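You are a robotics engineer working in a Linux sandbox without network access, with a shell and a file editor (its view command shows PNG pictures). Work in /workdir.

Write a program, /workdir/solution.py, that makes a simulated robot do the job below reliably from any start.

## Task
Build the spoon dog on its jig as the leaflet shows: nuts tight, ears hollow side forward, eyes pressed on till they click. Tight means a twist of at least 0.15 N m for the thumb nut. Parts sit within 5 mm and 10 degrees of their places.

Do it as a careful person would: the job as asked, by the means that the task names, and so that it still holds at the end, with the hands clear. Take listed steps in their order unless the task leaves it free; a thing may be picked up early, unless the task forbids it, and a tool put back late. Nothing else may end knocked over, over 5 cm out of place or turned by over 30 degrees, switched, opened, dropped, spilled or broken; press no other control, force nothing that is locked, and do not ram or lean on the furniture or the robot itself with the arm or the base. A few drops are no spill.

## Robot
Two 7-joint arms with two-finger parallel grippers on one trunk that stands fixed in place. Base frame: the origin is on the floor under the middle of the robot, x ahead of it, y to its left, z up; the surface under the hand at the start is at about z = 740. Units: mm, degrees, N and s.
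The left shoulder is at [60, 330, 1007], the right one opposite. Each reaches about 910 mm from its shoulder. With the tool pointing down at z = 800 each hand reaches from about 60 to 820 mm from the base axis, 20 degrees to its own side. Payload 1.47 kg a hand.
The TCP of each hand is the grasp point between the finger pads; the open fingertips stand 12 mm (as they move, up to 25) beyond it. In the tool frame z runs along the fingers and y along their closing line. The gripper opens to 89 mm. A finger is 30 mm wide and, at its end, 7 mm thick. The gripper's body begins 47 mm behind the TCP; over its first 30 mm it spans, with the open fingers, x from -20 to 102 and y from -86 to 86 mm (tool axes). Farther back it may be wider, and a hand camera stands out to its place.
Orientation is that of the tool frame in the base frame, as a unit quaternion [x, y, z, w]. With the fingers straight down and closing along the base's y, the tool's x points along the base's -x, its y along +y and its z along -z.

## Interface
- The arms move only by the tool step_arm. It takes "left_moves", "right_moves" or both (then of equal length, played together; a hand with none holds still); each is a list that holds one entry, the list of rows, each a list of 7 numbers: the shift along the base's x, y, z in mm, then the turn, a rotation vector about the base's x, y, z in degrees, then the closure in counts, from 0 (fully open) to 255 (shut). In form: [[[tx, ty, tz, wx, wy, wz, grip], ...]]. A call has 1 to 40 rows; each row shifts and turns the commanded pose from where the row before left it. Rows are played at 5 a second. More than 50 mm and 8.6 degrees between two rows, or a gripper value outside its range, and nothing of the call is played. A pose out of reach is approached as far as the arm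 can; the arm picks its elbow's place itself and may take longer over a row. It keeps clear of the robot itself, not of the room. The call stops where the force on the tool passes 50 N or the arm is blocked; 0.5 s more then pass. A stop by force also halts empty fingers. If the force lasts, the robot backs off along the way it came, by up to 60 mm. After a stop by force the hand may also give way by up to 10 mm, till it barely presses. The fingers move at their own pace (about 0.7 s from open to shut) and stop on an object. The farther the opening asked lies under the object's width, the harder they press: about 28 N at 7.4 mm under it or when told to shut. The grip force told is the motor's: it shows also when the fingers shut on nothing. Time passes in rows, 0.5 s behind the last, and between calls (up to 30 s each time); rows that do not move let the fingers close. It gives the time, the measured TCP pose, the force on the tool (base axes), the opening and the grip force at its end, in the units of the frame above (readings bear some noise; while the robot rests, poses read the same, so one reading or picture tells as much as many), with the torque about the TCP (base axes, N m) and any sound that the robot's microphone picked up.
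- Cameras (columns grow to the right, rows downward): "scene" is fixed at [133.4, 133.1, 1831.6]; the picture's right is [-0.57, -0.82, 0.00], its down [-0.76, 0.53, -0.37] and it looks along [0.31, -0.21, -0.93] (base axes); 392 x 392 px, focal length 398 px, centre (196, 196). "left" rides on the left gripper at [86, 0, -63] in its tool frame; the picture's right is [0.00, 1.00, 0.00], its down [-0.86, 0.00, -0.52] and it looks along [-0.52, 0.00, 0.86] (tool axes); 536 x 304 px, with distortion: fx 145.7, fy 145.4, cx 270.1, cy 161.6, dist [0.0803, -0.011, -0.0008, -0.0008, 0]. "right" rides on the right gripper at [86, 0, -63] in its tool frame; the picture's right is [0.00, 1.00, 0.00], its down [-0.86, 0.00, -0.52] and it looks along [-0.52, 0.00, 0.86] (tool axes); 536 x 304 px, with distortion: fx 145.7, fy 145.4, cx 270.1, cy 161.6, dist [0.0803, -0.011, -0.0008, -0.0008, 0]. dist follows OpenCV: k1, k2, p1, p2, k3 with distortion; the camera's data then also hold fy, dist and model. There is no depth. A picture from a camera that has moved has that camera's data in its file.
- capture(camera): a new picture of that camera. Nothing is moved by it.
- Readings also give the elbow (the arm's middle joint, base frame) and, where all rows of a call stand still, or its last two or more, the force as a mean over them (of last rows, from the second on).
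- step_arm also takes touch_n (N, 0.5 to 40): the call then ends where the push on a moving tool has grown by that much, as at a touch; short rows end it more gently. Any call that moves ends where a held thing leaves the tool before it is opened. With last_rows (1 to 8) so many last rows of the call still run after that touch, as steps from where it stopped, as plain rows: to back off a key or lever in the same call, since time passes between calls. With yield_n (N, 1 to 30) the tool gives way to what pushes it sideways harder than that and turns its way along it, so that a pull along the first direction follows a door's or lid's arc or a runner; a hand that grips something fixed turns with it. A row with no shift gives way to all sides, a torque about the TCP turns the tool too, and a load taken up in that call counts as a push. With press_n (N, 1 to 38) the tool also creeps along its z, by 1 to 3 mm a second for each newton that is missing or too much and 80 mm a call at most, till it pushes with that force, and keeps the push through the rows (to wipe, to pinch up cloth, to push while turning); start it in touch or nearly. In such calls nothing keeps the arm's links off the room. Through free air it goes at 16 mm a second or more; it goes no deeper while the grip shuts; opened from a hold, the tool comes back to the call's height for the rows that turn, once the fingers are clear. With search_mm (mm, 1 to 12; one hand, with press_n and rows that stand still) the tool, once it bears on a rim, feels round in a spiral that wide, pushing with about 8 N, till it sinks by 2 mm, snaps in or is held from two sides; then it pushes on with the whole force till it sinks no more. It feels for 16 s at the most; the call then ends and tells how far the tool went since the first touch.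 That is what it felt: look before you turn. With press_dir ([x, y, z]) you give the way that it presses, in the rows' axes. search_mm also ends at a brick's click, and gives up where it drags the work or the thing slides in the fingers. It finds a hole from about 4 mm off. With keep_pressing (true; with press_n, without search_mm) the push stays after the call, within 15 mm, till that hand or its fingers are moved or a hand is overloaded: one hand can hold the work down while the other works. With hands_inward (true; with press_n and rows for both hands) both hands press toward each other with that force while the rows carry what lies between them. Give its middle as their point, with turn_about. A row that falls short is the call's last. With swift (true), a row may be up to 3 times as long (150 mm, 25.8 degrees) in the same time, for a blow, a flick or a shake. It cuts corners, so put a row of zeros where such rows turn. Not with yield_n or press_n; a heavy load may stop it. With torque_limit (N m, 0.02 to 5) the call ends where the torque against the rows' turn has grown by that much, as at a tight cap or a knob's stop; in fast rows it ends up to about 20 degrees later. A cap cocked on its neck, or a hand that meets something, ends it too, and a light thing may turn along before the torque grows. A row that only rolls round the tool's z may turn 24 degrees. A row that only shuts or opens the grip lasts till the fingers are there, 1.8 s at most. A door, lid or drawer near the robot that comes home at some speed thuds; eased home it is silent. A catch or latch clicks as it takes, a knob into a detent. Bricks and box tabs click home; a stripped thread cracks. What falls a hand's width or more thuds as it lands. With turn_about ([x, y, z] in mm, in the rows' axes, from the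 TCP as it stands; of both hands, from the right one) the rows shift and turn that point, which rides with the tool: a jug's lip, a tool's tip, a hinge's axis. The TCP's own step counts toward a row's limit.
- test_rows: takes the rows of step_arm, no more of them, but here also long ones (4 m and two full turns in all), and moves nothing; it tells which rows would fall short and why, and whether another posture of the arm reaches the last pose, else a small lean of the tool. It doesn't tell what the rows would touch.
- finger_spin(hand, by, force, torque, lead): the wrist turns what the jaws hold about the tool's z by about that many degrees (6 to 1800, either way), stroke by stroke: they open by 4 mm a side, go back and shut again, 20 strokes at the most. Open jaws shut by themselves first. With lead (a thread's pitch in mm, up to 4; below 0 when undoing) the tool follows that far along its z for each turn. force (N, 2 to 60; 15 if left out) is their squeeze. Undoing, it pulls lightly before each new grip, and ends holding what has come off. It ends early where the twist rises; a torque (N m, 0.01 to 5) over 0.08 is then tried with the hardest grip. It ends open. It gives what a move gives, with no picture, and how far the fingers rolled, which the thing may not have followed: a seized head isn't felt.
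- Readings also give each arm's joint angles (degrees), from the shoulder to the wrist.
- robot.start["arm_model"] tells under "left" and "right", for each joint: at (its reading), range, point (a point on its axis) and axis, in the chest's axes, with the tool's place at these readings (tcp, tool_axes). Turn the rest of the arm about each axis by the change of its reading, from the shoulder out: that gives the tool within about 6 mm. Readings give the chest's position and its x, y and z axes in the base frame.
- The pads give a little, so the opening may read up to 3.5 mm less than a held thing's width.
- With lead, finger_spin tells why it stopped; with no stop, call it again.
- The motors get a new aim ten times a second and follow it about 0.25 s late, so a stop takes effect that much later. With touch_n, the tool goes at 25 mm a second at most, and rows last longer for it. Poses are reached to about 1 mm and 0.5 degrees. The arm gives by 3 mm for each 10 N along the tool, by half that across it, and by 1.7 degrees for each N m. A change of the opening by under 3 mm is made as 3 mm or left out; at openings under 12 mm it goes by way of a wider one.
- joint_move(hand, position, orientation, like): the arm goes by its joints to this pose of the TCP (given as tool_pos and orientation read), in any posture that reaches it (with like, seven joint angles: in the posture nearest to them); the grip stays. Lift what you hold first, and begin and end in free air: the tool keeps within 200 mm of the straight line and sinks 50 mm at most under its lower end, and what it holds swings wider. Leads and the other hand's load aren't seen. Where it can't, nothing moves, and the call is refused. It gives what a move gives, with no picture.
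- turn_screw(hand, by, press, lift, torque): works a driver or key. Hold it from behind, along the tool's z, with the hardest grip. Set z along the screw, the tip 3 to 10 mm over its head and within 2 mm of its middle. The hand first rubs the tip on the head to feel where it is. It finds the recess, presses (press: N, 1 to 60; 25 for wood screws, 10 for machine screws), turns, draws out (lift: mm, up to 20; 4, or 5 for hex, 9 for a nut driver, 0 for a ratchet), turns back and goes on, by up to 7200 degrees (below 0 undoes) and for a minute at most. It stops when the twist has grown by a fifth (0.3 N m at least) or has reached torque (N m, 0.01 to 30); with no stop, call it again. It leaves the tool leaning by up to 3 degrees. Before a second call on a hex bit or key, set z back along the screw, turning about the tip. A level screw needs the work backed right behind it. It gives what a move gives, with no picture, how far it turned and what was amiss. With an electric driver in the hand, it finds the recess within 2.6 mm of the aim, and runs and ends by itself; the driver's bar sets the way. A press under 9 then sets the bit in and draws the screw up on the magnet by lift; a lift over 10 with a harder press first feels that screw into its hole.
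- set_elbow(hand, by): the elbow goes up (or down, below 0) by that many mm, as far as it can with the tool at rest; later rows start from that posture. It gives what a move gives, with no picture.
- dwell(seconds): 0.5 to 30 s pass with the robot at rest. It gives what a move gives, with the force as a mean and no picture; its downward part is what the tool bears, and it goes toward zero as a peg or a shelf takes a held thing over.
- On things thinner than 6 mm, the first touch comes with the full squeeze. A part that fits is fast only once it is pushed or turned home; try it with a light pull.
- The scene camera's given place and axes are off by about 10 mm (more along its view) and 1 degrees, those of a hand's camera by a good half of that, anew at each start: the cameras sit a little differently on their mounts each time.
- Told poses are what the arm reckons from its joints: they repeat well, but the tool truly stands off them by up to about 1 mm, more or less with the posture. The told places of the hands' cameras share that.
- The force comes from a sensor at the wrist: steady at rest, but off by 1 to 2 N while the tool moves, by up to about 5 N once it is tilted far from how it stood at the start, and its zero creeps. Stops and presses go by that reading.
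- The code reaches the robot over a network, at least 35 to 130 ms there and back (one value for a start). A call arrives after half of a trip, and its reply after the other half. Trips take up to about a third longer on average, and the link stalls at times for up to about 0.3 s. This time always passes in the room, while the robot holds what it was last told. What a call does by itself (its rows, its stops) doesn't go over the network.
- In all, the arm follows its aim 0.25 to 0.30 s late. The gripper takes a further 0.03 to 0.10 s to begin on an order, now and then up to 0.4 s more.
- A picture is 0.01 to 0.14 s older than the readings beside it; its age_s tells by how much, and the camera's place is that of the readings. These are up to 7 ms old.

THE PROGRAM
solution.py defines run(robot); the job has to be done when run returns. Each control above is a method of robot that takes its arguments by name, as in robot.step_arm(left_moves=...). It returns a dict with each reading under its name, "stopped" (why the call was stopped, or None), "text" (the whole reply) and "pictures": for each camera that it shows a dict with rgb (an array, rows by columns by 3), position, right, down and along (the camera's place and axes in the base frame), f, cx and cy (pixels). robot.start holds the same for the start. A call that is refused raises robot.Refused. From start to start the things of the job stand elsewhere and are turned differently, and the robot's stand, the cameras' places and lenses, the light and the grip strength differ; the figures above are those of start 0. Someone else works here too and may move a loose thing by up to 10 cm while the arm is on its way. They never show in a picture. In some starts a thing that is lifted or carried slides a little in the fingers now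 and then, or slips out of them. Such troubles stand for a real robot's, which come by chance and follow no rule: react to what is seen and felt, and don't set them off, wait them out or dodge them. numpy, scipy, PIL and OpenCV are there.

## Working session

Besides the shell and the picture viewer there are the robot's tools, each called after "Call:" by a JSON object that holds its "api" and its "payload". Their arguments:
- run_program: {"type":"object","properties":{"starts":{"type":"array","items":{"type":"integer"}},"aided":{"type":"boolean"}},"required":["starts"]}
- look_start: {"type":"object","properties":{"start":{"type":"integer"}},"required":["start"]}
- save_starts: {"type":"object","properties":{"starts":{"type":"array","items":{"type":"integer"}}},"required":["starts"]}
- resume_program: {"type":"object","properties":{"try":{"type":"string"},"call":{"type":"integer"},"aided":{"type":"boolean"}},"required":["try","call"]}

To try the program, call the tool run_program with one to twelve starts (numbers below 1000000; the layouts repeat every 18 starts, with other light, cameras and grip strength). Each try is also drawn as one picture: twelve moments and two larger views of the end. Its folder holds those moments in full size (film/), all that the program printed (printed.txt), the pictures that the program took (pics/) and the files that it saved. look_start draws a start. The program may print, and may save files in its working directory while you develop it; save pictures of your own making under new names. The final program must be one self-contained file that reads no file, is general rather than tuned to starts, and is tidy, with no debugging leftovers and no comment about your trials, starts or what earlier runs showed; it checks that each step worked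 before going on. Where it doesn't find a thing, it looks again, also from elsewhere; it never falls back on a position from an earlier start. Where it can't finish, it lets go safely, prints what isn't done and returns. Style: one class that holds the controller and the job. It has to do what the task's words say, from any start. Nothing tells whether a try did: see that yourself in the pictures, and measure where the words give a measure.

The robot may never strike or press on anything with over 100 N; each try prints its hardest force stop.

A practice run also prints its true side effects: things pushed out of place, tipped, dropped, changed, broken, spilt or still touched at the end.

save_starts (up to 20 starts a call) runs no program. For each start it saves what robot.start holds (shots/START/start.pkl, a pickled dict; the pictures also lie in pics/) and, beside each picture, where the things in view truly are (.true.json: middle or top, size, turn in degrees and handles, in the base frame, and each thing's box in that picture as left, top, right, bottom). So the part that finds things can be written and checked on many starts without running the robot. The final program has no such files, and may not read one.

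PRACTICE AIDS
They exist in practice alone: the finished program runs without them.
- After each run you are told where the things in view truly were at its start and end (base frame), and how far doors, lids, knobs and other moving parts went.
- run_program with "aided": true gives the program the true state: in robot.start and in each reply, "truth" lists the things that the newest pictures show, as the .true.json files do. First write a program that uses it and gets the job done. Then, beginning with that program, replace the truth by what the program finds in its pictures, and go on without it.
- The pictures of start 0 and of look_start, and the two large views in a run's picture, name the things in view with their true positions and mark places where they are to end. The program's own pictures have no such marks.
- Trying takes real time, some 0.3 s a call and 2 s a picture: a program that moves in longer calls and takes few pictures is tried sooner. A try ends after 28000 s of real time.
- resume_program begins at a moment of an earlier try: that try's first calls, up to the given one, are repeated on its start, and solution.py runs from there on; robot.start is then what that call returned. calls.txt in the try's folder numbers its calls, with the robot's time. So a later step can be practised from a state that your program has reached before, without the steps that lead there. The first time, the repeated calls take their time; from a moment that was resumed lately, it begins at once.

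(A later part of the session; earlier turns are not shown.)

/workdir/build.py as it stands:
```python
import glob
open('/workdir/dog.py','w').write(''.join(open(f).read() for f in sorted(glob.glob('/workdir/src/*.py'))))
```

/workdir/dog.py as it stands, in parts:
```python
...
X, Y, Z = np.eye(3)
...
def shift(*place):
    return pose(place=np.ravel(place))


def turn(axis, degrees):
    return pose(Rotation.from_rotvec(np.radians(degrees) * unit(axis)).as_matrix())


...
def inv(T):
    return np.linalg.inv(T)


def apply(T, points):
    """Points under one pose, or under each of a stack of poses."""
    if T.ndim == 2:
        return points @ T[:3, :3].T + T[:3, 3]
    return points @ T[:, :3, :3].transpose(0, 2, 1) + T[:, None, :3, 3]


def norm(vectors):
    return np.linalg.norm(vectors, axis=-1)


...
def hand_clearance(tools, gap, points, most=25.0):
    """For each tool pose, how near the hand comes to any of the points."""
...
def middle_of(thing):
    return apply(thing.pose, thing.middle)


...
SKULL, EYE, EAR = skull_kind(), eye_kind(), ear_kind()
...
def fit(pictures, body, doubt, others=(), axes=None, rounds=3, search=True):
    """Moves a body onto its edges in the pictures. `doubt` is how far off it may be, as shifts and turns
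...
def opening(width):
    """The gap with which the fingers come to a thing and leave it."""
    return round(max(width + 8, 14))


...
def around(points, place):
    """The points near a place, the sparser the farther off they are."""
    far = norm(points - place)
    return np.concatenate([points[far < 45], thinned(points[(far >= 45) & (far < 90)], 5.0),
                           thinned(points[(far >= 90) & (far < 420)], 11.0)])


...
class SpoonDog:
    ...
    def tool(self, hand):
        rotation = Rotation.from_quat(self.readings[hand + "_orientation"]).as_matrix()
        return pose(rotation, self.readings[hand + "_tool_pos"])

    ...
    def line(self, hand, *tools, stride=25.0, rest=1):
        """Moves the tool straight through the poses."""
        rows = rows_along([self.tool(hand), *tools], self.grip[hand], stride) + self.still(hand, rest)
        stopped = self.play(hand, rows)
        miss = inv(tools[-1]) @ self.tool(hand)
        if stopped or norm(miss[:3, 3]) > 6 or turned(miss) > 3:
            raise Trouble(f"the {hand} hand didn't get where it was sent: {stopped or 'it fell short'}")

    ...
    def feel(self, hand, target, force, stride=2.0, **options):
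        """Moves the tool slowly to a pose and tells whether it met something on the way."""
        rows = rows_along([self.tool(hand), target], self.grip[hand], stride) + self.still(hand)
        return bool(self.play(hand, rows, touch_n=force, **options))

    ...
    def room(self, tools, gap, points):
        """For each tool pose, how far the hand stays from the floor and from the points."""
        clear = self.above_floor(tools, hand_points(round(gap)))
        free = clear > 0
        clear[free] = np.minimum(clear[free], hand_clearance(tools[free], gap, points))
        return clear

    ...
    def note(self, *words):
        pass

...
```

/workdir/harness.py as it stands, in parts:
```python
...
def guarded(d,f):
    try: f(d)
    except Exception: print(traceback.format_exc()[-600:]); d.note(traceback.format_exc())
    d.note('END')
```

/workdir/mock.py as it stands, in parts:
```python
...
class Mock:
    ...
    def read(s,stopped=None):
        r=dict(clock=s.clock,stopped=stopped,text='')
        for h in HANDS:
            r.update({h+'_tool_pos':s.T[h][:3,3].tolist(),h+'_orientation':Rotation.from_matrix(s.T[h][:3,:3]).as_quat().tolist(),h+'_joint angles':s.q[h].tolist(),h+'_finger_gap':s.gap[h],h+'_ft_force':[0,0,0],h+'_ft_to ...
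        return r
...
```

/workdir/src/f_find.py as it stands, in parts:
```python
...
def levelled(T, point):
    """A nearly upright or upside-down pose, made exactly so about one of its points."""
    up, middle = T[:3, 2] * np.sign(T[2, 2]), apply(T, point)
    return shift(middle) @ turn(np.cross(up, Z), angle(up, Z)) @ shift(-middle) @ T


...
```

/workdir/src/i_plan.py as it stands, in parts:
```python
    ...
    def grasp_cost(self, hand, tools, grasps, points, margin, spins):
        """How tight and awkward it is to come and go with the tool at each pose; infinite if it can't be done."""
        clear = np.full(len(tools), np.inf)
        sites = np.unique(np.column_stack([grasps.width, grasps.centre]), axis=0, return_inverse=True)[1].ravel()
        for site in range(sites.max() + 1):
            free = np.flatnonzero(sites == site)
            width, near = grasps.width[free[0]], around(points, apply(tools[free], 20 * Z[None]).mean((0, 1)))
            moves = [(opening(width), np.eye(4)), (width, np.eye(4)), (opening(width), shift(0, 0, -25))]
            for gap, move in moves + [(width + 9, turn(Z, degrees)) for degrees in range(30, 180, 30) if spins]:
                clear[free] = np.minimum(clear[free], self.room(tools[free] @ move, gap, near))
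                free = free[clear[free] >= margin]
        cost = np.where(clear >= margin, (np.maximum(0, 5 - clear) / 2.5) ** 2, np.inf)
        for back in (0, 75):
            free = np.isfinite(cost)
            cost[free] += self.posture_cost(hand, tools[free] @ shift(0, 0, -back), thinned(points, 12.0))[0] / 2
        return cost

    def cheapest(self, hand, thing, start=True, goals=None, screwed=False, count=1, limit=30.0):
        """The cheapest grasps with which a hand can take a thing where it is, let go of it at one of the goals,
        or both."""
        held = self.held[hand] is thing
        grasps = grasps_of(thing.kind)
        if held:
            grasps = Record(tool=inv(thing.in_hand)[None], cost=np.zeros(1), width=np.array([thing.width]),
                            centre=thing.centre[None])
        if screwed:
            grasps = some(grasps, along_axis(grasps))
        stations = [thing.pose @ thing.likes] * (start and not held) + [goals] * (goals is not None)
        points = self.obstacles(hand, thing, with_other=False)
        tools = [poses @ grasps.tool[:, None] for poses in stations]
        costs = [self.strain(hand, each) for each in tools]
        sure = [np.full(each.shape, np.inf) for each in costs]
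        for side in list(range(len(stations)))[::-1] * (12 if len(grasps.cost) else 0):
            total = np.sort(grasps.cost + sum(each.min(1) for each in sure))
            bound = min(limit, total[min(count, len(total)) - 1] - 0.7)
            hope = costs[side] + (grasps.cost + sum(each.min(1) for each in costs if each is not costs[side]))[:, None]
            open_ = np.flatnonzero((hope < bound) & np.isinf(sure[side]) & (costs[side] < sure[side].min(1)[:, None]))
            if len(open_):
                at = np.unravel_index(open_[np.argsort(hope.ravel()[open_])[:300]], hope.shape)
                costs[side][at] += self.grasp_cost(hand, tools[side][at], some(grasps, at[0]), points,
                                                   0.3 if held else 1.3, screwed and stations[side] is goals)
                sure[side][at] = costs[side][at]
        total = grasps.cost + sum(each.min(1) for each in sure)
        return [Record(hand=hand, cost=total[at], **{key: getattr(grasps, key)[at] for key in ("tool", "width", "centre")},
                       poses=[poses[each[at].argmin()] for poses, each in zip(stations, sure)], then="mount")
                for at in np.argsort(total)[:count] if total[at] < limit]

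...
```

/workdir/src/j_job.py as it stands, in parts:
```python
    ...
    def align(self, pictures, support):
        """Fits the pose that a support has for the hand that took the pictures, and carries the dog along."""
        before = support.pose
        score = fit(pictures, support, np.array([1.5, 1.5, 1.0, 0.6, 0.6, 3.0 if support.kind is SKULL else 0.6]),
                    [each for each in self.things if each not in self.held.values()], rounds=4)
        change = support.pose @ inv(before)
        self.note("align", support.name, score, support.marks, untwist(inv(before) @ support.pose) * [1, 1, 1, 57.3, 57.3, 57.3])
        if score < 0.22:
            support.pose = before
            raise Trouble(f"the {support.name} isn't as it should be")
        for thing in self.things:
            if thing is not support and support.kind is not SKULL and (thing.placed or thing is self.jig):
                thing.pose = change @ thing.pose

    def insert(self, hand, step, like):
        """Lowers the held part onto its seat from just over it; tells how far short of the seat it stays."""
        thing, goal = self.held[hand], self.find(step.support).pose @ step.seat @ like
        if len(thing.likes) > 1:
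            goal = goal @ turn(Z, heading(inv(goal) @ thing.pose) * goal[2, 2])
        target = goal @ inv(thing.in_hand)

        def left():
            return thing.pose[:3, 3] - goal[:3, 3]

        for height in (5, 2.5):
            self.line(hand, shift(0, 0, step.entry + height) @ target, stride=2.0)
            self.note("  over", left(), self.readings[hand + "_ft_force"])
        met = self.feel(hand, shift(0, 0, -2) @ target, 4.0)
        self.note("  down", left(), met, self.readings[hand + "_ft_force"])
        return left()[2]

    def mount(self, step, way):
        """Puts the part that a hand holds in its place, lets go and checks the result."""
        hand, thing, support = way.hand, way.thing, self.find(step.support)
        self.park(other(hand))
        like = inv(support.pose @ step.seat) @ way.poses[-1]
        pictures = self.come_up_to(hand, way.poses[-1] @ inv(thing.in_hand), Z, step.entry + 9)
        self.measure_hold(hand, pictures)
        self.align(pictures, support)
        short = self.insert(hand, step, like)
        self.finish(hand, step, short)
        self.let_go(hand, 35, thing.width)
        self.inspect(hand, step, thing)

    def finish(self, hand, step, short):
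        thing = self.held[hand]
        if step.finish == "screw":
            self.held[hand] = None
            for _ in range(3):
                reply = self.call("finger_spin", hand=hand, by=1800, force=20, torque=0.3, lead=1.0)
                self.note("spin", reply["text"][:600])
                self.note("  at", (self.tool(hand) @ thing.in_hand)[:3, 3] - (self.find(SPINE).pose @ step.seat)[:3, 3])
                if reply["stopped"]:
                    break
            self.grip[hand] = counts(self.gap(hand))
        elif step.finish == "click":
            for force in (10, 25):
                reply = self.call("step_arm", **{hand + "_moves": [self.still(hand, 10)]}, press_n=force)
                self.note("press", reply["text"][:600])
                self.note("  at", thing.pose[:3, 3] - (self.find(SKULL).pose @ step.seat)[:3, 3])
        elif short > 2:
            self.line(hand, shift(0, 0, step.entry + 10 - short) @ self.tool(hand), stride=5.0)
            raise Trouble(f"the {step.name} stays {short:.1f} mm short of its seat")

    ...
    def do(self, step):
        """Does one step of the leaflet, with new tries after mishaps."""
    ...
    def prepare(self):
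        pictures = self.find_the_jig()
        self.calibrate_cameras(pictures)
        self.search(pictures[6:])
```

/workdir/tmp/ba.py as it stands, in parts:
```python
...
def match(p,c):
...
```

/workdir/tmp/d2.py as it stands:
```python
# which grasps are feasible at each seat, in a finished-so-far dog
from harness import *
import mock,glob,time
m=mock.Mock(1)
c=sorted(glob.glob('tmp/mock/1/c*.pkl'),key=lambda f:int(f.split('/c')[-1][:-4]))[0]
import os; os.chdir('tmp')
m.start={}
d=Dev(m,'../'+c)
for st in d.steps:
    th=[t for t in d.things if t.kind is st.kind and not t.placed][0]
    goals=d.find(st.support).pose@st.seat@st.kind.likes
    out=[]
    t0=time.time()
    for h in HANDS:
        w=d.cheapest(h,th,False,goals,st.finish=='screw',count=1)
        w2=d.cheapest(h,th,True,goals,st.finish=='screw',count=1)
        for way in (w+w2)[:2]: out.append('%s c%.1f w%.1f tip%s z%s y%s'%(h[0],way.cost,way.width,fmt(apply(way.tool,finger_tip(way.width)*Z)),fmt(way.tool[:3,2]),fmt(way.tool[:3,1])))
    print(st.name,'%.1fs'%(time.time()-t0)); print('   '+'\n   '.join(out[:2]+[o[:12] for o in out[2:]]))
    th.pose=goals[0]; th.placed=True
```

```bash
cd /workdir; export OPENBLAS_NUM_THREADS=1 OMP_NUM_THREADS=1
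python3 - <<'E'
p='src/i_plan.py'; s=open(p).read()
old=s[s.index("            width, near = grasps.width[free[0]]"):s.index("        cost = np.where(clear >= margin")]
new='''            width, centre = grasps.width[free[0]], apply(tools[free], 20 * Z[None]).mean((0, 1))
            near = around(points, centre)
            free = free[hand_clearance(tools[free], opening(width), near[norm(near - centre) < 24], margin) >= margin]
            clear[free] = np.inf
            moves = [(opening(width), np.eye(4)), (width, np.eye(4)), (opening(width), shift(0, 0, -25))]
            for gap, move in moves + [(width + 9, turn(Z, degrees)) for degrees in range(30, 180, 30) if spins]:
                clear[free] = np.minimum(clear[free], self.room(tools[free] @ move, gap, near))
                free = free[clear[free] >= margin]
'''
s=s.replace(old,new).replace("clear = np.full(len(tools), np.inf)\n        sites","clear = np.zeros(len(tools))\n        sites").replace("(12 if len(grasps.cost)","(40 if len(grasps.cost)")
open(p,'w').write(s)
E
python3 build.py; ./py tmp/d2.py | grep -A4 "spacer\|eye"; time python3 mock.py 1; cut -c1-200 tmp/mock/1/log.txt | grep -v "over\|at grasp\|closed\|--- mount\|locate\|align\|in hand\|====" | tail -n +13 | head -80;
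```

```text
shoulder spacer 12.1s
   l c3.8 w18.0 tip[0.0 0.0 5.0] z[0.0 0.0 1.0] y[1.0 0.0 0.0]
   r c3.8 w18.0 tip[0.0 0.0 5.0] z[0.0 0.0 1.0] y[1.0 0.0 0.0]
   r c6.5 w18.0
hip spacer 9.8s
   l c3.8 w18.0 tip[0.0 0.0 5.0] z[0.0 0.0 1.0] y[1.0 0.0 0.0]
   l c5.4 w18.0 tip[0.0 -0.3 2.0] z[0.0 -0.3 -1.0] y[1.0 0.0 0.0]
   r c3.8 w18.0
   r c4.3 w18.0
--
left eye 2.0s
   l c2.9 w11.6 tip[0.0 -11.5 0.3] z[0.0 -0.0 -1.0] y[1.0 0.0 0.0]
   l c3.5 w11.6 tip[0.0 -11.5 3.3] z[0.0 -0.0 -1.0] y[1.0 0.0 0.0]
   r c3.6 w11.6
   r c5.1 w11.6
right eye 1.6s
   l c3.0 w11.6 tip[0.0 11.5 0.2] z[0.0 -0.0 -1.0] y[1.0 0.0 0.0]
   l c10.1 w11.6 tip[0.0 8.8 11.7] z[0.0 0.7 -0.7] y[1.0 0.0 0.0]
   r c3.5 w11.6
left ear 2.5s
MOCK t157 contact spine 0.2
MOCK t159 placed spine
MOCK t205 contact right front leg 0.2
MOCK t207 placed right front leg
MOCK t258 contact right hind leg 0.1
MOCK t260 placed right hind leg
MOCK t304 contact left front leg 1.0
MOCK t305 placed left front leg
MOCK t342 contact left hind leg 0.2
MOCK t344 placed left hind leg
MOCK t381 contact shoulder spacer 0.1
MOCK t382 placed shoulder spacer
MOCK t421 contact hip spacer 0.1
MOCK t422 placed hip spacer
MOCK t462 contact shoulder nut 0.2
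MOCK t463 placed shoulder nut
MOCK t497 contact hip nut 0.2
MOCK t498 placed hip nut
MOCK t540 contact tail 0.8
MOCK t541 placed tail
MOCK t580 contact tongue 0.1
MOCK t581 placed tongue
MOCK t617 contact skull 0.1
MOCK t618 placed skull
MOCK t657 contact neck nut 0.1
MOCK t658 placed neck nut
MOCK t695 contact left eye 0.2
MOCK t702 placed left eye
MOCK t740 contact right eye 0.2
MOCK t747 placed right eye
MOCK t785 contact left ear 0.6
MOCK t786 placed left ear
MOCK t822 contact right ear 0.2
MOCK t824 placed right ear
[151 t259 c40 p52]   down [-0.0 0.0 -0.1] True (0 0 0)
[156 t265 c40 p54] inspect right hind leg 0.69 [0.7 0.0 1.9] [0.3 0.5 -0.4]
[156 t265 c43 p54] way left front leg right mount 4.40 width 2.40 tip [2.3 -26.8 54.5] z [0.1 0.5 -0.9] leans (30 30)
[177 t305 c45 p60]   down [0.0 0.0 0.0] True (0 0 0)
[182 t310 c46 p62] inspect left front leg 0.72 [-0.6 -0.0 0.6] [0.2 -0.1 -1.6]
[182 t310 c48 p62] way left hind leg right mount 5.69 width 15.70 tip [-5.7 10.0 105] z [0.0 -0.0 -1.0] leans (0 0)
[202 t343 c50 p68]   down [0.0 0.0 -0.3] True (0 0 0)
[207 t349 c50 p70] inspect left hind leg 0.68 [0.8 1.8 1.0] [0.4 1.3 -0.8]
[207 t349 c62 p70] way spacer right mount 5.15 width 18.00 tip [0.0 0.0 4.0] z [0.0 0.0 1.0] leans (0 0)
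[227 t382 c64 p76]   down [0.0 0.0 -0.3] True (0 0 0)
[232 t387 c64 p78] inspect shoulder spacer 0.73 [0.2 0.1 -0.2] [0.5 -0.2 0.3]
[232 t387 c69 p78] way spacer right mount 6.64 width 18.00 tip [0.0 -10.5 7.9] z [0.0 -0.5 -0.9] leans (30 30)
[251 t422 c71 p84]   down [0.0 0.0 0.1] True (0 0 0)
[256 t427 c71 p86] inspect hip spacer 0.77 [-0.4 0.1 0.6] [1.0 0.1 -0.3]
[256 t427 c72 p86] way nut right mount 0.31 width 23.00 tip [0.0 -0.0 6.3] z [0.0 -0.0 -1.0] leans (0 0)
[276 t463 c75 p92]   down [0.0 0.0 6.5] True (0 0 0)
[277 t463 c75 p92] stopped finger_spin twist
[277 t463 c75 p92] spin 
[277 t463 c75 p92]   at [0.0 0.0 -0.1]
[282 t468 c75 p94] inspect shoulder nut 0.75 [0.6 -0.5 1.0] [-1.2 1.2 -0.6]
[282 t468 c76 p94] way nut right mount 0.31 width 23.00 tip [0.0 -0.0 6.3] z [0.0 -0.0 -1.0] leans (0 0)
[301 t498 c77 p100]   down [0.0 0.0 6.5] True (0 0 0)
[302 t498 c77 p100] stopped finger_spin twist
[302 t498 c77 p100] spin 
[302 t498 c77 p100]   at [-0.0 0.0 -0.1]
[307 t503 c78 p102] inspect hip nut 0.73 [0.6 0.4 1.2] [-0.5 -0.7 -0.8]
[307 t503 c79 p102] way tail left mount 0.92 width 2.60 tip [24.2 -0.0 65.0] z [0.0 -0.0 -1.0] leans (5 0)
[328 t541 c81 p108]   down [0.0 -0.0 -0.2] True (0 0 0)
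[333 t546 c81 p110] inspect tail 0.78 [-0.2 0.1 0.3] [-0.8 0.1 -1.4]
[333 t546 c82 p110] way tongue left mount 5.05 width 12.70 tip [0.0 0.0 2.5] z [0.0 0.0 -1.0] leans (1 0)
[353 t581 c84 p116]   down [0.0 0.0 -0.1] True (0 0 0)
[358 t586 c85 p118] inspect tongue 0.82 [0.1 -0.2 0.7] [2.9 0.8 -0.1]
[358 t586 c87 p118] way skull left mount 4.54 width 12.70 tip [0.8 0.0 3.0] z [0.0 0.0 -1.0] leans (2 0)
[377 t618 c88 p124]   down [0.0 0.0 -0.1] True (0 0 0)
[382 t623 c89 p126] inspect skull 0.59 [0.0 0.5 0.3] [-0.2 -1.8 -0.1]
[382 t623 c89 p126] way nut left mount 2.36 width 23.00 tip [0.0 -0.0 12.3] z [0.0 -0.0 -1.0] leans (0 0)
[402 t658 c91 p132]   down [0.0 0.0 8.2] True (0 0 0)
[403 t658 c91 p132] stopped finger_spin twist
[403 t658 c91 p132] spin 
[403 t658 c91 p132]   at [0.0 0.0 -0.1]
[408 t664 c92 p134] inspect neck nut 0.74 [0.1 0.3 1.0] [-1.4 -0.9 0.3]
[408 t664 c93 p134] way eye left mount 3.55 width 11.60 tip [0.0 -11.5 3.3] z [0.0 -0.0 -1.0] leans (0 2)
[428 t696 c95 p140]   down [0.0 0.0 2.3] True (0 0 0)
[429 t699 c95 p140] press 
[429 t699 c95 p140]   at [0.0 0.0 -0.2]
[430 t702 c95 p140] press 
[430 t702 c95 p140]   at [0.0 0.0 -0.2]
[435 t707 c96 p142] inspect left eye 0.88 [0.1 -0.2 0.2] [0.6 -0.6 -0.1]
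[435 t707 c102 p142] way eye left set down 14.78 width 11.60 tip [0.0 -10.5 9.1] z [0.0 -0.5 -0.9] leans (30 30)
[454 t741 c104 p148]   down [0.0 0.0 2.3] True (0 0 0)
[455 t744 c104 p148] press 
[455 t744 c104 p148]   at [0.0 0.0 -0.2]
[456 t747 c104 p148] press 
[456 t747 c104 p148]   at [0.0 0.0 -0.2]
[461 t752 c105 p150] inspect right eye 0.69 [0.3 0.1 0.1] [-0.1 -0.1 0.1]
[461 t752 c106 p150] way ear left mount 0.29 width 7.00 tip [1.9 -0.0 30.0] z [0.0 -0.0 -1.0] leans (6 1)
[481 t786 c108 p156]   down [0.0 0.0 -0.1] True (0 0 0)
[486 t791 c109 p158] inspect left ear 0.77 [-0.3 0.3 0.2] [1.4 -2.0 2.0]
[486 t791 c109 p158] way ear left mount 0.49 width 7.00 tip [1.9 7.0 30.0] z [0.0 -0.0 -1.0] leans (6 1)
[505 t823 c111 p164]   down [0.0 0.0 0.5] True (0 0 0)
[510 t829 c112 p166] inspect right ear 0.74 [-0.1 0.7 1.1] [1.0 -1.0 2.0]
[510 t829 c112 p166] END
real	1m51.246s
user	1m51.072s
sys	0m0.483s
```

Call:
{"api": "run_program", "payload": {"starts": [1,16], "aided": true}}

```text
start 1: the program ran to its end; ended at 407 s after 227 calls; force stops 0; side effects: none; picture: runs/013_start1/film.png
truly, at the start (base frame, mm): spoon spine middle [460.0, 311.0, 767.0], turned -89.0 degrees; spoon tongue middle [401.0, 420.0, 768.0], turned -84.0 degrees; spoon skull middle [308.0, 398.0, 779.0], turned -84.0 degrees; right hind leg middle [688.0, -225.0, 791.0], turned 83.0 degrees; left hind leg middle [446.0, -84.0, 795.0], turned 4.0 degrees; right front leg middle [549.0, -133.0, 791.0], turned 93.0 degrees; left front leg middle [473.0, -247.0, 795.0], turned -16.0 degrees; spoon ear middle [350.0, -75.0, 780.0], turned -90.0 degrees; spoon ear middle [350.0, -125.0, 780.0], turned -90.0 degrees; spoon tail middle [350.0, -186.0,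 793.0], turned -90.0 degrees; spacer ring middle [350.0, -230.0, 759.0], turned -90.0 degrees; spacer ring middle [350.0, -275.0, 759.0], turned -90.0 degrees; thumb nut middle [262.0, 10.0, 749.0], turned -158.0 degrees; thumb nut middle [426.0, -172.0, 749.0], turned -20.0 degrees; thumb nut middle [558.0, -45.0, 749.0], turned 111.0 degrees; bead eye middle [316.0, -65.0, 756.0], turned 41.0 degrees
truly, at the end (base frame, mm): spoon spine middle [470.0, 155.0, 869.0], turned -90.0 degrees; spoon tongue middle [401.0, 420.0, 768.0], turned -84.0 degrees; spoon skull middle [308.0, 398.0, 779.0], turned -84.0 degrees; right hind leg middle [491.0, 72.0, 803.0], turned -89.0 degrees; left hind leg middle [435.0, 9.0, 767.0], turned -2.0 degrees; right front leg middle [492.0, 185.0, 803.0], turned -91.0 degrees; left front leg middle [447.0, 186.0, 807.0], turned -89.0 degrees; spoon ear middle [350.0, -75.0, 780.0], turned -90.0 degrees; spoon ear middle [350.0, -125.0, 780.0], turned -90.0 degrees; spoon tail middle [350.0, -186.0, 793.0], turned -90.0 degrees; spacer ring middle [350.0, -230.0, 759.0], turned -90.0 degrees; spacer ring middle [350.0, -275.0, 759.0], turned -90.0 degrees; thumb nut middle [262.0, 10.0, 749.0], turned -158.0 degrees; thumb nut middle [426.0, -172.0, 749.0], turned -20.0 degrees; thumb nut middle [558.0, -45.0, 749.0], turned 111.0 degrees; bead eye middle [316.0, -65.0, 756.0], turned 41.0 degrees
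Traceback (most recent call last):
  File "/workdir/harness.py", line 51, in guarded
    try: f(d)
         ~^^^
  File "solution.py", line 8, in job
    for step in d.steps: d.do(step)
                         ~~~~^^^^^^
  File "/workdir/harness.py", line 46, in do
    return super().do(step)
           ~~~~~~~~~~^^^^^^
  File "/workdir/dog.py", line 2126, in do
    raise Trouble(f"the {step.name} can't be mounted")
dog.Trouble: the left hind leg can't be mounted

start 16: the program ran to its end; ended at 991 s after 442 calls; force stops 0; side effects: sd tongue is still touched; picture: runs/013_start16/film.png
truly, at the start (base frame, mm): spoon spine middle [553.0, 503.0, 787.0], turned -47.0 degrees; spoon tongue middle [403.0, 442.0, 768.0], turned -89.0 degrees; spoon skull middle [308.0, 428.0, 779.0], turned -89.0 degrees; right hind leg middle [434.0, -145.0, 791.0], turned -87.0 degrees; left hind leg middle [665.0, -207.0, 795.0], turned 130.0 degrees; right front leg middle [555.0, -17.0, 791.0], turned -93.0 degrees; left front leg middle [522.0, -170.0, 795.0], turned 72.0 degrees; spoon ear middle [351.0, -65.0, 780.0], turned -91.0 degrees; spoon ear middle [350.0, -115.0, 780.0], turned -91.0 degrees; spoon tail middle [349.0, -176.0, 793.0], turned -91.0 degrees; spacer ring middle [348.0, -220.0, 759.0], turned -91.0 degrees; spacer ring middle [347.0, -265.0, 759.0], turned -91.0 degrees; thumb nut middle [444.0, 148.0, 761.0], turned 116.0 degrees; thumb nut middle [301.0, 51.0, 749.0], turned -8.0 degrees; thumb nut middle [250.0, 0.0, 749.0], turned -78.0 degrees; bead eye middle [364.0, 103.0, 746.0], turned 136.0 degrees
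truly, at the end (base frame, mm): spoon spine middle [470.0, 155.0, 869.0], turned -90.0 degrees; spoon tongue middle [469.0, 262.0, 920.0], turned -89.0 degrees; spoon skull middle [308.0, 428.0, 779.0], turned -89.0 degrees; right hind leg middle [491.0, 73.0, 803.0], turned -87.0 degrees; left hind leg middle [449.0, 72.0, 807.0], turned -90.0 degrees; right front leg middle [492.0, 185.0, 803.0], turned -90.0 degrees; left front leg middle [447.0, 184.0, 807.0], turned -88.0 degrees; spoon ear middle [351.0, -66.0, 780.0], turned -91.0 degrees; spoon ear middle [350.0, -116.0, 780.0], turned -91.0 degrees; spoon tail middle [471.0, 17.0, 886.0], turned -90.0 degrees; spacer ring middle [470.0, 54.0, 865.0], turned -148.0 degrees; spacer ring middle [470.0, 153.0, 865.0], turned 79.0 degrees; thumb nut middle [325.0, 186.0, 749.0], turned 161.0 degrees; thumb nut middle [470.0, 53.0, 877.0], turned -10.0 degrees; thumb nut middle [470.0, 153.0, 877.0], turned -159.0 degrees; bead eye middle [364.0, 103.0, 746.0], turned 136.0 degrees
Traceback (most recent call last):
  File "/workdir/harness.py", line 51, in guarded
    try: f(d)
         ~^^^
  File "solution.py", line 8, in job
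    for step in d.steps: d.do(step)
                         ~~~~^^^^^^
  File "/workdir/harness.py", line 46, in do
    return super().do(step)
           ~~~~~~~~~~^^^^^^
  File "/workdir/dog.py", line 2126, in do
    raise Trouble(f"the {step.name} can't be mounted")
dog.Trouble: the tongue can't be mounted
```

```bash
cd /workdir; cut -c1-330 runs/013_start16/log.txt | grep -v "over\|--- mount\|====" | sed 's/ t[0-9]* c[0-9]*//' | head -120
```

```text
[38 p14] calibration left 0.63 [5.0 -0.4 2.8 -0.1 0.4 -0.6] [469 154 751] -90.04
[38 p14] calibration right 0.62 [-2.2 2.5 5.7 0.3 -0.5 0.0] [471 152 752] -90.04
[74 p26] found ((right hind leg 0.66 [434 -146 791]) (left hind leg 0.65 [664 -208 795]) (nut 0.65 [250 -0.0 749]) (nut 0.64 [301 51.0 749]) (spine 0.61 [553 502 786]) (nut 0.61 [444 148 761]) (left front leg 0.59 [522 -170 795]) (right front leg 0.58 [555 -18.0 790]))
[74 p26] found ((eye 0.65 [364 103 747]) (eye 0.65 [273 -42.0 756]))
[74 p26] way nut right set down 1.44 width 23.00 tip [0.0 -5.7 7.6] z [0.0 0.3 -1.0] leans (15 15)
[82 p29] locate nut 0.64 was 0.61 [0.9 0.7 0.2 -0.2 -0.1 0.2]
[84 p29] at grasp nut [-0.5 0.2 -0.4] False
[85 p29] closed 24.10 for 23.00 (0.00 0.00 0.10)
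[86 p29] way nut right set down 0.38 width 23.00 tip [-0.0 -6.2 7.9] z [-0.0 0.3 -1.0] leans (16)
[89 p30] in hand nut (0.72 0.72) 119 [-0.5 -0.0 -0.5] [0.1 -0.6 0.1]
[91 p30] set down nut [0.1 0.7 -0.0]
[93 p30] way spine left mount 1.10 width 8.80 tip [50.0 0.0 -4.8] z [-0.0 0.0 -1.0] leans (5 0)
[101 p33] locate spine 0.59 was 0.61 [0.0 -0.7 0.9 -1.0 -0.9 0.1]
[103 p33] at grasp spine [0.0 -0.7 0.1] False
[104 p33] closed 11.20 for 8.80 (-0.30 -0.40 0.00)
[112 p36] in hand spine (0.50 0.53) 1191 [-0.5 -0.2 -0.5] [1.0 -2.1 0.2]
[112 p36] align jig 0.67 1328 [-0.5 -1.1 -0.8 0.0 -0.1 -0.0]
[115 p36]   down [0.6 -0.5 1.7] True (-0.70 0.40 0.30)
[120 p38] inspect spine 0.58 [-0.0 -0.4 0.7] [-0.3 0.1 -0.1]
[120 p38] way right front leg right mount 3.39 width 15.70 tip [3.5 -6.1 96.0] z [0.0 -0.0 -1.0] leans (0 0)
[128 p41] locate right front leg 0.66 was 0.58 [0.6 -0.0 1.0 0.1 0.0 0.3]
[130 p41] at grasp right front leg [0.3 0.3 0.2] False
[131 p41] closed 16.00 for 15.70 (0.10 0.00 0.00)
[139 p44] in hand right front leg (0.64 0.65) 810 [-0.1 -0.1 -0.1] [0.2 0.4 -0.2]
[139 p44] align spine 0.63 1483 [1.6 1.9 1.4 0.3 0.0 0.0]
[142 p44]   down [0.2 -0.0 -0.6] True (0.10 0.30 0.50)
[147 p46] inspect right front leg 0.65 [1.6 -0.3 -0.5] [-0.0 -0.0 -1.2]
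[147 p46] way right hind leg left mount 4.30 width 15.70 tip [-8.1 -8.1 97.0] z [-0.0 -0.0 -1.0] leans (0 0)
[155 p49] locate right hind leg 0.60 was 0.66 [-1.3 -1.3 -1.2 0.4 -0.0 0.1]
[157 p49] at grasp right hind leg [0.5 0.5 -0.1] False
[158 p49] closed 14.80 for 15.70 (-0.50 0.30 0.50)
[166 p52] in hand right hind leg (0.62 0.61) 795 [-0.1 -0.1 -0.1] [0.5 0.3 0.9]
[166 p52] align spine 0.61 1049 [-1.7 -2.4 -1.6 -1.4 0.1 0.2]
[169 p52]   down [-0.5 -0.3 -0.3] True (-0.70 0.20 0.50)
[174 p54] inspect right hind leg 0.57 [0.2 0.1 -0.3] [1.6 -0.2 0.9]
[174 p54] way left front leg right mount 3.52 width 15.70 tip [3.5 6.1 104] z [-0.0 -0.0 -1.0] leans (0 2)
[181 p57] locate left front leg 0.63 was 0.59 [-0.0 -0.8 0.3 -0.0 -0.0 0.0]
[183 p57] at grasp left front leg [0.4 0.2 -0.1] False
[184 p57] closed 16.00 for 15.70 (0.40 0.00 0.00)
[191 p60] in hand left front leg (0.57 0.57) 519 [-0.0 0.1 -0.0] [-0.3 0.4 0.8]
[191 p60] align spine 0.64 1341 [1.2 1.9 1.7 0.4 -0.1 -0.3]
[194 p60]   down [-0.5 -0.1 -1.0] False (-0.40 0.20 2.00)
[199 p62] inspect left front leg 0.59 [1.6 0.3 -0.1] [0.9 0.9 0.1]
[199 p62] way left hind leg right mount 4.35 width 15.70 tip [-8.1 8.1 104] z [0.0 -0.0 -1.0] leans (0 1)
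[205 p65] locate left hind leg 0.65 was 0.65 [0.5 -0.7 0.4 0.0 0.1 0.3]
[207 p65] at grasp left hind leg [-0.3 -0.0 -0.6] False
[208 p65] closed 15.10 for 15.70 (0.30 0.20 0.00)
[215 p68] in hand left hind leg (0.62 0.64) 528 [-0.5 0.1 -0.5] [0.3 -0.7 -1.9]
[215 p68] align spine 0.60 862 [0.3 0.4 -0.3 0.1 0.2 -0.2]
[218 p68]   down [0.4 -0.2 -0.1] False (-0.30 -0.80 3.10)
[223 p70] inspect left hind leg 0.54 [0.9 -0.1 -0.6] [1.1 0.1 1.5]
[223 p70] way spacer right mount 4.22 width 18.00 tip [0.0 -7.3 2.9] z [0.0 -0.3 -1.0] leans (15 14)
[230 p73] locate spacer 0.70 was 0.64 [0.0 -0.0 -0.2 -0.1 -0.0 0.0]
[232 p73] at grasp spacer [-0.5 0.6 -0.1] False
[233 p73] closed 17.60 for 18.00 (0.70 0.10 0.50)
[240 p76] in hand spacer (0.78 0.80) 153 [-0.2 0.0 -0.1] [-0.4 1.9 0.1]
[240 p76] align spine 0.62 1408 [-0.1 1.2 0.4 0.6 -0.2 -0.0]
[243 p76]   down [0.3 0.3 1.4] True (0.00 0.00 -0.10)
[248 p78] inspect shoulder spacer 0.61 [0.7 0.1 -0.9] [-1.8 -0.8 -0.5]
[248 p78] way spacer right mount 6.63 width 18.00 tip [0.0 -11.4 1.0] z [0.0 -0.3 1.0] leans (15 15)
[254 p81] locate spacer 0.62 was 0.68 [0.3 0.2 -0.1 0.0 0.1 0.2]
[256 p81] at grasp spacer [0.0 -0.8 0.4] False
[257 p81] closed 18.80 for 18.00 (0.40 0.20 0.60)
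[264 p84] in hand spacer (0.69 0.70) 198 [0.1 -0.0 0.2] [0.2 -0.6 0.1]
[264 p84] align spine 0.61 893 [-0.3 -1.1 -0.8 -0.9 0.3 0.1]
[267 p84]   down [0.1 -0.2 0.6] True (0.10 -0.20 0.80)
[272 p86] inspect hip spacer 0.59 [0.3 -0.6 0.2] [1.3 0.4 0.6]
[272 p86] way nut left mount 0.31 width 23.00 tip [0.0 -0.0 6.3] z [0.0 -0.0 -1.0] leans (0 1)
[280 p89] locate nut 0.63 was 0.65 [0.3 -2.0 -0.6 -0.1 -0.1 0.7]
[282 p89] at grasp nut [0.3 0.0 0.9] False
[283 p89] closed 24.10 for 23.00 (-0.40 0.20 0.30)
[290 p92] in hand nut (0.67 0.67) 318 [0.2 -0.1 0.2] [0.6 -1.1 0.0]
[290 p92] align spine 0.61 923 [-1.3 -1.8 -0.6 -0.2 -0.2 0.1]
[293 p92]   down [0.5 -0.1 5.1] True (0.10 -0.20 0.30)
[294 p92] spin clock: 551.1
left_tool_pos: [471.2, 152.0, 900.0]
left_orientation: [-0.078, 0.997, -0.006, -0.021]
left_ft_force: [-0.3, -0.1, 0.0]
left_mean force: [-0.5, 0.35, 0.26]
left_ft_torque: [0.03, -0.05, 0.0]
left_finger_gap: 36.4
left_gripper_force: 0.1
left_joint angles: [11.9, 1.9, 10.9, 125.9, 1.6, 54.0, -149.3]
left_elbow: [118.1, 307.8, 1297.8]
right_tool_pos: [353.7, -466.5, 1088.1]
right_orientation: [0.983, -0.186, 0.002, 0.001]
right_ft_force: [0.3, 0.0, -0.1]
right_mean force: [0.23, -0.02, -0.18]
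right_ft_torque: [0.0, 0.04, 0.02]
right_finger_gap: 25.5
right_gripper_force: 0.1
right_jo
[294 p92]   at [0.5 -2.3 1.6]
[295 p92] spin clock: 620.9
left_tool_pos: [470.6, 152.6, 896.6]
left_orientation: [-0.07, 0.997, -0.002, -0.022]
left_ft_force: [-0.5, 0.1, 0.0]
left_mean force: [-0.71, 0.26, -0.05]
left_ft_torque: [-0.01, -0.09, 0.0]
left_finger_gap: 35.3
left_gripper_force: 0.0
left_joint angles: [9.0, 2.3, 13.9, 126.1, 0.9, 53.8, -149.6]
left_elbow: [119.9, 308.1, 1297.9]
right_tool_pos: [353.7, -466.5, 1088.1]
right_orientation: [0.983, -0.186, 0.002, 0.001]
right_ft_force: [0.0, -0.2, -0.3]
right_mean force: [0.12, -0.08, -0.14]
right_ft_torque: [0.04, -0.01, 0.02]
right_finger_gap: 25.5
right_gripper_force: 0.0
right
[295 p92]   at [-0.2 -1.4 -1.8]
[296 p92] stopped finger_spin the twist at the wrist rose to the torque asked for
[296 p92] spin clock: 645.3
left_tool_pos: [470.4, 152.6, 896.1]
left_orientation: [-0.624, 0.781, 0.007, -0.016]
left_ft_force: [-0.3, 0.1, 0.5]
left_mean force: [-0.4, -0.02, 0.45]
left_ft_torque: [-0.01, -0.05, 0.0]
left_finger_gap: 35.3
```

```bash
cd /workdir; cat > lg <<'E'
#!/bin/bash
# lg run from_call [n]
grep "^\[" runs/$1/log.txt | awk -v a=${2:-0} '{n=substr($1,2)+0; if(n>=a)print}' | sed 's/ t[0-9]* c[0-9]*//' | cut -c1-${W:-170} | grep -v "${X:-over \|--- mount\|====}" | head -${3:-60}
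E
chmod +x lg; ./lg 013_start16 296 45; grep finger_spin runs/013_start16/calls.log | python3 -c "
import sys,re
for l in sys.stdin: print(l[:20],[x for x in l.split('\\\\n') if not re.match('left_|right_|chest',x)][1:])"; head -5 runs/013_start16/calls.txt; sed -n '294,297p' runs/013_start16/calls.txt | cut -c1-150
```

```text
[296 p92] stopped finger_spin the twist at the wrist rose to the torque asked for
[296 p92] spin clock: 645.3
[296 p92]   at [-0.0 -1.3 -2.4]
[301 p94] inspect shoulder nut 0.66 [-0.4 -0.5 -0.3] [1.6 0.3 -0.0]
[301 p94] way nut left mount 0.31 width 23.00 tip [0.0 -0.0 6.3] z [0.0 -0.0 -1.0] leans (0 2)
[307 p97] locate nut 0.65 was 0.64 [-0.1 -1.6 -0.6 -0.2 -0.2 1.4]
[309 p97] at grasp nut [-0.2 -0.0 -0.3] False
[310 p97] closed 23.50 for 23.00 (-0.50 0.10 0.20)
[317 p100] in hand nut (0.69 0.71) 306 [0.0 -0.0 0.0] [0.0 -0.6 -0.2]
[317 p100] align spine 0.62 1040 [0.5 -0.5 0.0 0.4 0.0 0.5]
[320 p100]   down [-0.2 -0.1 5.0] True (-0.50 0.10 0.70)
[321 p100] spin clock: 738.5
[321 p100]   at [0.4 -0.9 1.7]
[322 p100] stopped finger_spin the twist at the wrist rose to the torque asked for
[322 p100] spin clock: 814.5
[322 p100]   at [-0.3 -0.1 -0.2]
[327 p102] inspect hip nut 0.65 [0.1 -0.2 0.6] [1.9 0.1 0.5]
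[327 p102] way tail left mount 0.92 width 2.60 tip [24.2 -0.0 65.0] z [0.0 -0.0 -1.0] leans (6 1)
[334 p105] locate tail 0.58 was 0.59 [-0.1 -1.9 -0.4 0.1 -0.5 -0.6]
[336 p105] at grasp tail [-0.1 0.2 -0.1] False
[337 p105] closed 3.10 for 2.60 (-0.20 1.60 0.70)
[344 p108] in hand tail (0.47 0.47) 186 [0.3 0.1 0.3] [-1.3 -0.4 0.5]
[344 p108] align spine 0.55 727 [1.1 1.1 1.9 1.3 -1.0 0.7]
[347 p108]   down [0.4 -0.9 8.3] True (-0.50 0.00 0.50)
[348 p108] TROUBLE the tail stays 8.3 mm short of its seat
[354 p111] in hand tail (0.47 0.49) 186 [-0.2 -0.1 -0.2] [-0.3 -0.1 0.4]
[354 p111] align spine 0.57 713 [0.6 -0.2 0.1 0.1 0.0 -0.1]
[357 p111]   down [-0.3 0.5 -1.1] False (-0.40 0.40 0.00)
[362 p113] inspect tail 0.54 [0.6 -1.0 -3.7] [-0.0 4.8 -0.6]
[362 p113] way tongue left mount 5.86 width 5.00 tip [-36.5 0.0 -1.2] z [0.0 0.0 -1.0] leans (1 1)
[368 p116] locate tongue 0.66 was 0.64 [0.3 0.4 0.5 1.6 0.0 0.0]
[370 p116] at grasp tongue [-0.6 0.5 0.4] False
[371 p116] closed 5.90 for 5.00 (-0.60 -0.30 0.10)
[378 p119] in hand tongue (0.69 0.70) 489 [-0.4 -0.1 -0.5] [-0.8 0.1 0.6]
[378 p119] align spine 0.66 544 [-1.1 -0.8 -0.9 -0.8 0.5 -0.3]
[381 p119]   down [0.6 0.4 3.3] True (-0.90 -0.10 0.70)
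[382 p119] TROUBLE the tongue stays 3.3 mm short of its seat
[388 p122] in hand tongue (0.71 0.69) 486 [-0.1 0.1 -0.1] [0.1 -0.2 -0.1]
[388 p122] align spine 0.65 537 [-0.1 0.9 -0.2 0.2 -0.2 0.2]
[391 p122]   down [0.3 0.1 3.5] True (-0.80 -0.10 0.80)
[392 p122] TROUBLE the tongue stays 3.5 mm short of its seat
[398 p125] in hand tongue (0.70 0.69) 489 [0.0 -0.1 0.0] [-0.3 0.1 0.1]
[398 p125] align spine 0.67 550 [-0.5 -0.4 0.2 -0.0 0.3 -0.3]
[401 p125]   down [0.9 -1.0 2.5] True (-0.50 0.20 0.60)
[402 p125] TROUBLE the tongue stays 2.5 mm short of its seat
294 finger_spin {'ha ['fingers rolled: 950.0', "strokes: 6'\n"]
295 finger_spin {'ha ['fingers rolled: 1080.0', "strokes: 7'\n"]
296 finger_spin {'ha ['fingers rolled: 160.0', 'strokes: 3', "stopped: the twist at the wrist rose to the torque asked for'\n"]
321 finger_spin {'ha ['fingers rolled: 1130.0', "strokes: 7'\n"]
322 finger_spin {'ha ['fingers rolled: 1030.0', 'strokes: 8', "stopped: the twist at the wrist rose to the torque asked for'\n"]
1 3.6 s step_arm
2 5.4 s step_arm
3 5.5 s capture
4 7.2 s step_arm
5 7.2 s capture
294 551.1 s finger_spin
295 620.9 s finger_spin
296 645.3 s finger_spin
297 646.4 s step_arm
```

```bash
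cd /workdir; ./lg 013_start1 60 62
```

```text
[70 p26] found ((right front leg 0.75 [549 -132 791]) (nut 0.74 [262 10.0 749]) (left front leg 0.73 [474 -247 795]) (nut 0.72 [558 -45.0 749]) (nut 0.72 [426 -172 748]) 
[70 p26] found ((eye 0.85 [316 -65.0 756]) (eye 0.80 [235 -298 747]))
[70 p26] way spine left pass 10.76 width 2.80 tip [29.0 -3.9 1.2] z [0.3 -1.0 0.0] leans (23)
[78 p29] locate spine 0.61 was 0.59 [0.1 -1.2 0.6 -0.9 -0.1 0.2]
[80 p29] at grasp spine [0.5 0.3 -0.1] False
[81 p29] closed 2.80 for 2.80 (-0.70 -0.40 -0.10)
[82 p29] way spine left pass 6.61 width 2.80 tip [29.3 -3.7 1.2] z [0.3 -1.0 0.0] leans ()
[85 p30] in hand spine (0.56 0.57) 322 [-0.6 -0.4 -0.6] [2.0 0.0 2.5]
[92 p33] locate spine 0.64 was 0.59 [0.1 1.3 -0.0 -0.1 -0.4 -0.4]
[94 p33] at grasp spine [0.7 -0.1 0.3] False
[95 p33] closed 12.40 for 10.80 (-0.20 -1.40 0.20)
[104 p36] in hand spine (0.62 0.61) 1068 [0.3 -0.3 0.3] [1.3 1.2 0.4]
[104 p36] align jig 0.74 1551 [-0.6 -0.5 0.0 -0.0 -0.0 0.1]
[107 p36]   down [0.9 -0.2 1.0] True (0.60 -0.70 0.10)
[112 p38] inspect spine 0.64 [-0.2 0.3 0.6] [1.0 0.0 0.0]
[112 p38] way right front leg left mount 3.57 width 15.70 tip [3.5 -6.1 96.0] z [0.0 -0.0 -1.0] leans (0 1)
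[120 p41] locate right front leg 0.65 was 0.75 [-0.7 -0.8 -0.5 -0.1 0.2 -0.4]
[122 p41] at grasp right front leg [-0.0 0.0 0.5] False
[123 p41] closed 15.60 for 15.70 (0.00 -0.40 0.20)
[131 p44] in hand right front leg (0.65 0.65) 801 [-0.2 -0.3 -0.2] [-0.3 0.3 0.9]
[131 p44] align spine 0.65 1471 [1.3 0.1 -0.5 -0.4 0.1 0.2]
[134 p44]   down [0.4 -0.6 -0.3] True (0.00 -0.50 0.40)
[139 p46] inspect right front leg 0.61 [0.6 -0.8 -0.5] [-0.2 -0.2 -0.3]
[139 p46] way right hind leg right mount 4.46 width 15.70 tip [-8.1 -8.1 97.0] z [-0.0 -0.0 -1.0] leans (0 1)
[147 p49] locate right hind leg 0.68 was 0.70 [-0.7 -0.3 -0.6 0.1 0.2 -0.2]
[149 p49] at grasp right hind leg [-0.1 -0.2 -0.0] False
[150 p49] closed 14.80 for 15.70 (0.40 -0.20 -0.50)
[159 p52] in hand right hind leg (0.73 0.73) 780 [0.5 -0.0 0.4] [-0.4 -2.4 0.5]
[159 p52] align spine 0.66 1138 [-0.4 -0.6 0.4 -1.0 -0.1 -0.2]
[162 p52]   down [-0.3 1.3 0.2] True (0.00 -0.30 0.40)
[167 p54] inspect right hind leg 0.71 [-0.3 0.9 -0.2] [0.4 -0.2 0.7]
[167 p54] way left front leg right mount 3.63 width 15.70 tip [3.5 6.1 104] z [-0.0 -0.0 -1.0] leans (0 0)
[173 p57] locate left front leg 0.77 was 0.73 [-0.4 -0.4 -0.1 0.1 0.0 0.3]
[175 p57] at grasp left front leg [-0.3 -0.1 0.0] False
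[176 p57] closed 16.00 for 15.70 (0.10 -0.20 -0.40)
[183 p60] in hand left front leg (0.63 0.64) 504 [0.1 0.0 0.1] [0.1 0.2 0.2]
[183 p60] align spine 0.71 1316 [-0.3 0.3 -0.2 0.7 0.2 -0.5]
[186 p60]   down [0.4 1.4 9.6] True (-0.10 0.30 -0.40)
[187 p60] TROUBLE the left front leg stays 9.6 mm short of its seat
[193 p63] in hand left front leg (0.62 0.62) 504 [0.0 0.0 0.0] [-0.2 0.0 0.4]
[193 p63] align spine 0.72 1316 [-0.5 -0.0 0.0 -0.3 0.0 0.1]
[196 p63]   down [-0.8 0.7 -0.6] False (-0.10 -0.70 1.00)
[201 p65] inspect left front leg 0.69 [0.8 0.3 0.3] [0.3 0.1 -0.7]
[201 p65] way left hind leg right mount 4.46 width 15.70 tip [-8.1 8.1 105] z [0.0 -0.0 -1.0] leans (0 0)
[207 p68] locate left hind leg 0.71 was 0.68 [0.4 -0.2 -0.3 -0.0 -0.1 0.1]
[209 p68] at grasp left hind leg [-0.4 0.6 0.8] False
[210 p68] closed 15.20 for 15.70 (-0.20 -0.10 -0.60)
[212 p68] stopped step_arm stopped in row 5 (right hand): the held thing left the tool; the commanded pose is now the measured one
[212 p68] TROUBLE the right hand didn't get where it was sent: stopped in row 5 (right hand): the held thing left the tool; the commanded pose is now the measured one
[218 p71] LOST the left hind leg slipped out of the fingers
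[227 p75] found ((left hind leg 0.60 [435 9.0 766]))
[227 p75] TROUBLE no way to bring the left hind leg to its place
[227 p75] TROUBLE no way to bring the left hind leg to its place
[227 p75] TROUBLE no way to bring the left hind leg to its place
[227 p75] TROUBLE no way to bring the left hind leg to its place
[227 p75] TROUBLE no way to bring the left hind leg to its place
[227 p75] Traceback (most recent call last):
[227 p75] END
```

```bash
cd /workdir; export OPENBLAS_NUM_THREADS=1 OMP_NUM_THREADS=1; ls runs/013_start16/c*.pkl | xargs -n1 basename | sort -V | tr '\n' ' '
python3 - <<'E'
p='src/j_job.py'; s=open(p).read()
old=s[s.index("        before = support.pose\n        score = fit(pictures, support"):s.index("        change = support.pose @ inv(before)")]
new='''        before = support.pose
        turns = [1.0, 1.0, 3.0] if support.kind is SKULL else [0.05, 0.05, 0.15]
        if support.kind is not SKULL:
            support.pose = levelled(support.pose, middle_of(support))
        score = fit(pictures, support, np.array([1.8, 1.8, 1.2, *turns]),
                    [each for each in self.things if each not in self.held.values()], rounds=4)
'''
s=s.replace(old,new)
old=s[s.index("        for height in (5, 2.5):"):s.index("    def mount(self")]
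new='''        for height in (5, 2.5):
            self.line(hand, shift(0, 0, step.entry + height) @ target, stride=2.0)
        self.note("  over", left(), self.readings[hand + "_ft_force"])
        for force in (4, 4, 6, 6, 8):
            before = left()[2]
            met = self.feel(hand, shift(0, 0, -before - 2.5) @ self.tool(hand), force, 2.0 if before > 8 else 1.0)
            self.note("  down", left(), met, self.readings[hand + "_ft_force"], self.readings[hand + "_ft_torque"])
            if not met or left()[2] < 1 or force > 4 and before - left()[2] < 0.4:
                break
        return left()[2]

'''
s=s.replace(old,new)
s=s.replace('''self.note("spin", reply["text"][:600])''','''self.note("spin", reply["fingers rolled"], reply["strokes"], reply[hand + "_mean force"], reply[hand + "_ft_torque"])''')
s=s.replace('''self.note("press", reply["text"][:600])''','''self.note("press", {k: v for k, v in reply.items() if not k.startswith(("left_", "right_", "chest", "text", "truth", "pictures"))}, reply[hand + "_ft_force"])''')
s=s.replace("elif short > 2:","elif short > 3.5:")
open(p,'w').write(s)
E
grep -n -A5 "^def levelled" src/f_find.py; python3 build.py
cat > solution.py <<'E'
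import sys
sys.path.insert(0,'/workdir')
RESUME='/workdir/runs/013_start16/c362.pkl'
def run(robot):
    from harness import Dev,guarded
    guarded(Dev(robot,RESUME),job)
def job(d):
    if not RESUME: d.prepare()
    for step in d.steps:
        if not step.thing: d.do(step)
E
```

```text
c74.pkl c105.pkl c120.pkl c132.pkl c147.pkl c159.pkl c174.pkl c185.pkl c199.pkl c209.pkl c223.pkl c234.pkl c248.pkl c258.pkl c272.pkl c284.pkl c301.pkl c311.pkl c327.pkl c338.pkl c348.pkl c362.pkl c372.pkl c382.pkl c392.pkl c402.pkl c412.pkl c422.pkl c432.pkl 301:def levelled(T, point):
302-    """A nearly upright or upside-down pose, made exactly so about one of its points."""
303-    up, middle = T[:3, 2] * np.sign(T[2, 2]), apply(T, point)
304-    return shift(middle) @ turn(np.cross(up, Z), angle(up, Z)) @ shift(-middle) @ T
305-
306-
```

```bash
cd /workdir; sed -i 's/support.pose = levelled(support.pose, middle_of(support))/support.pose = levelled(support.pose, support.middle)/' src/j_job.py; python3 build.py
```

```text
(no output)
```

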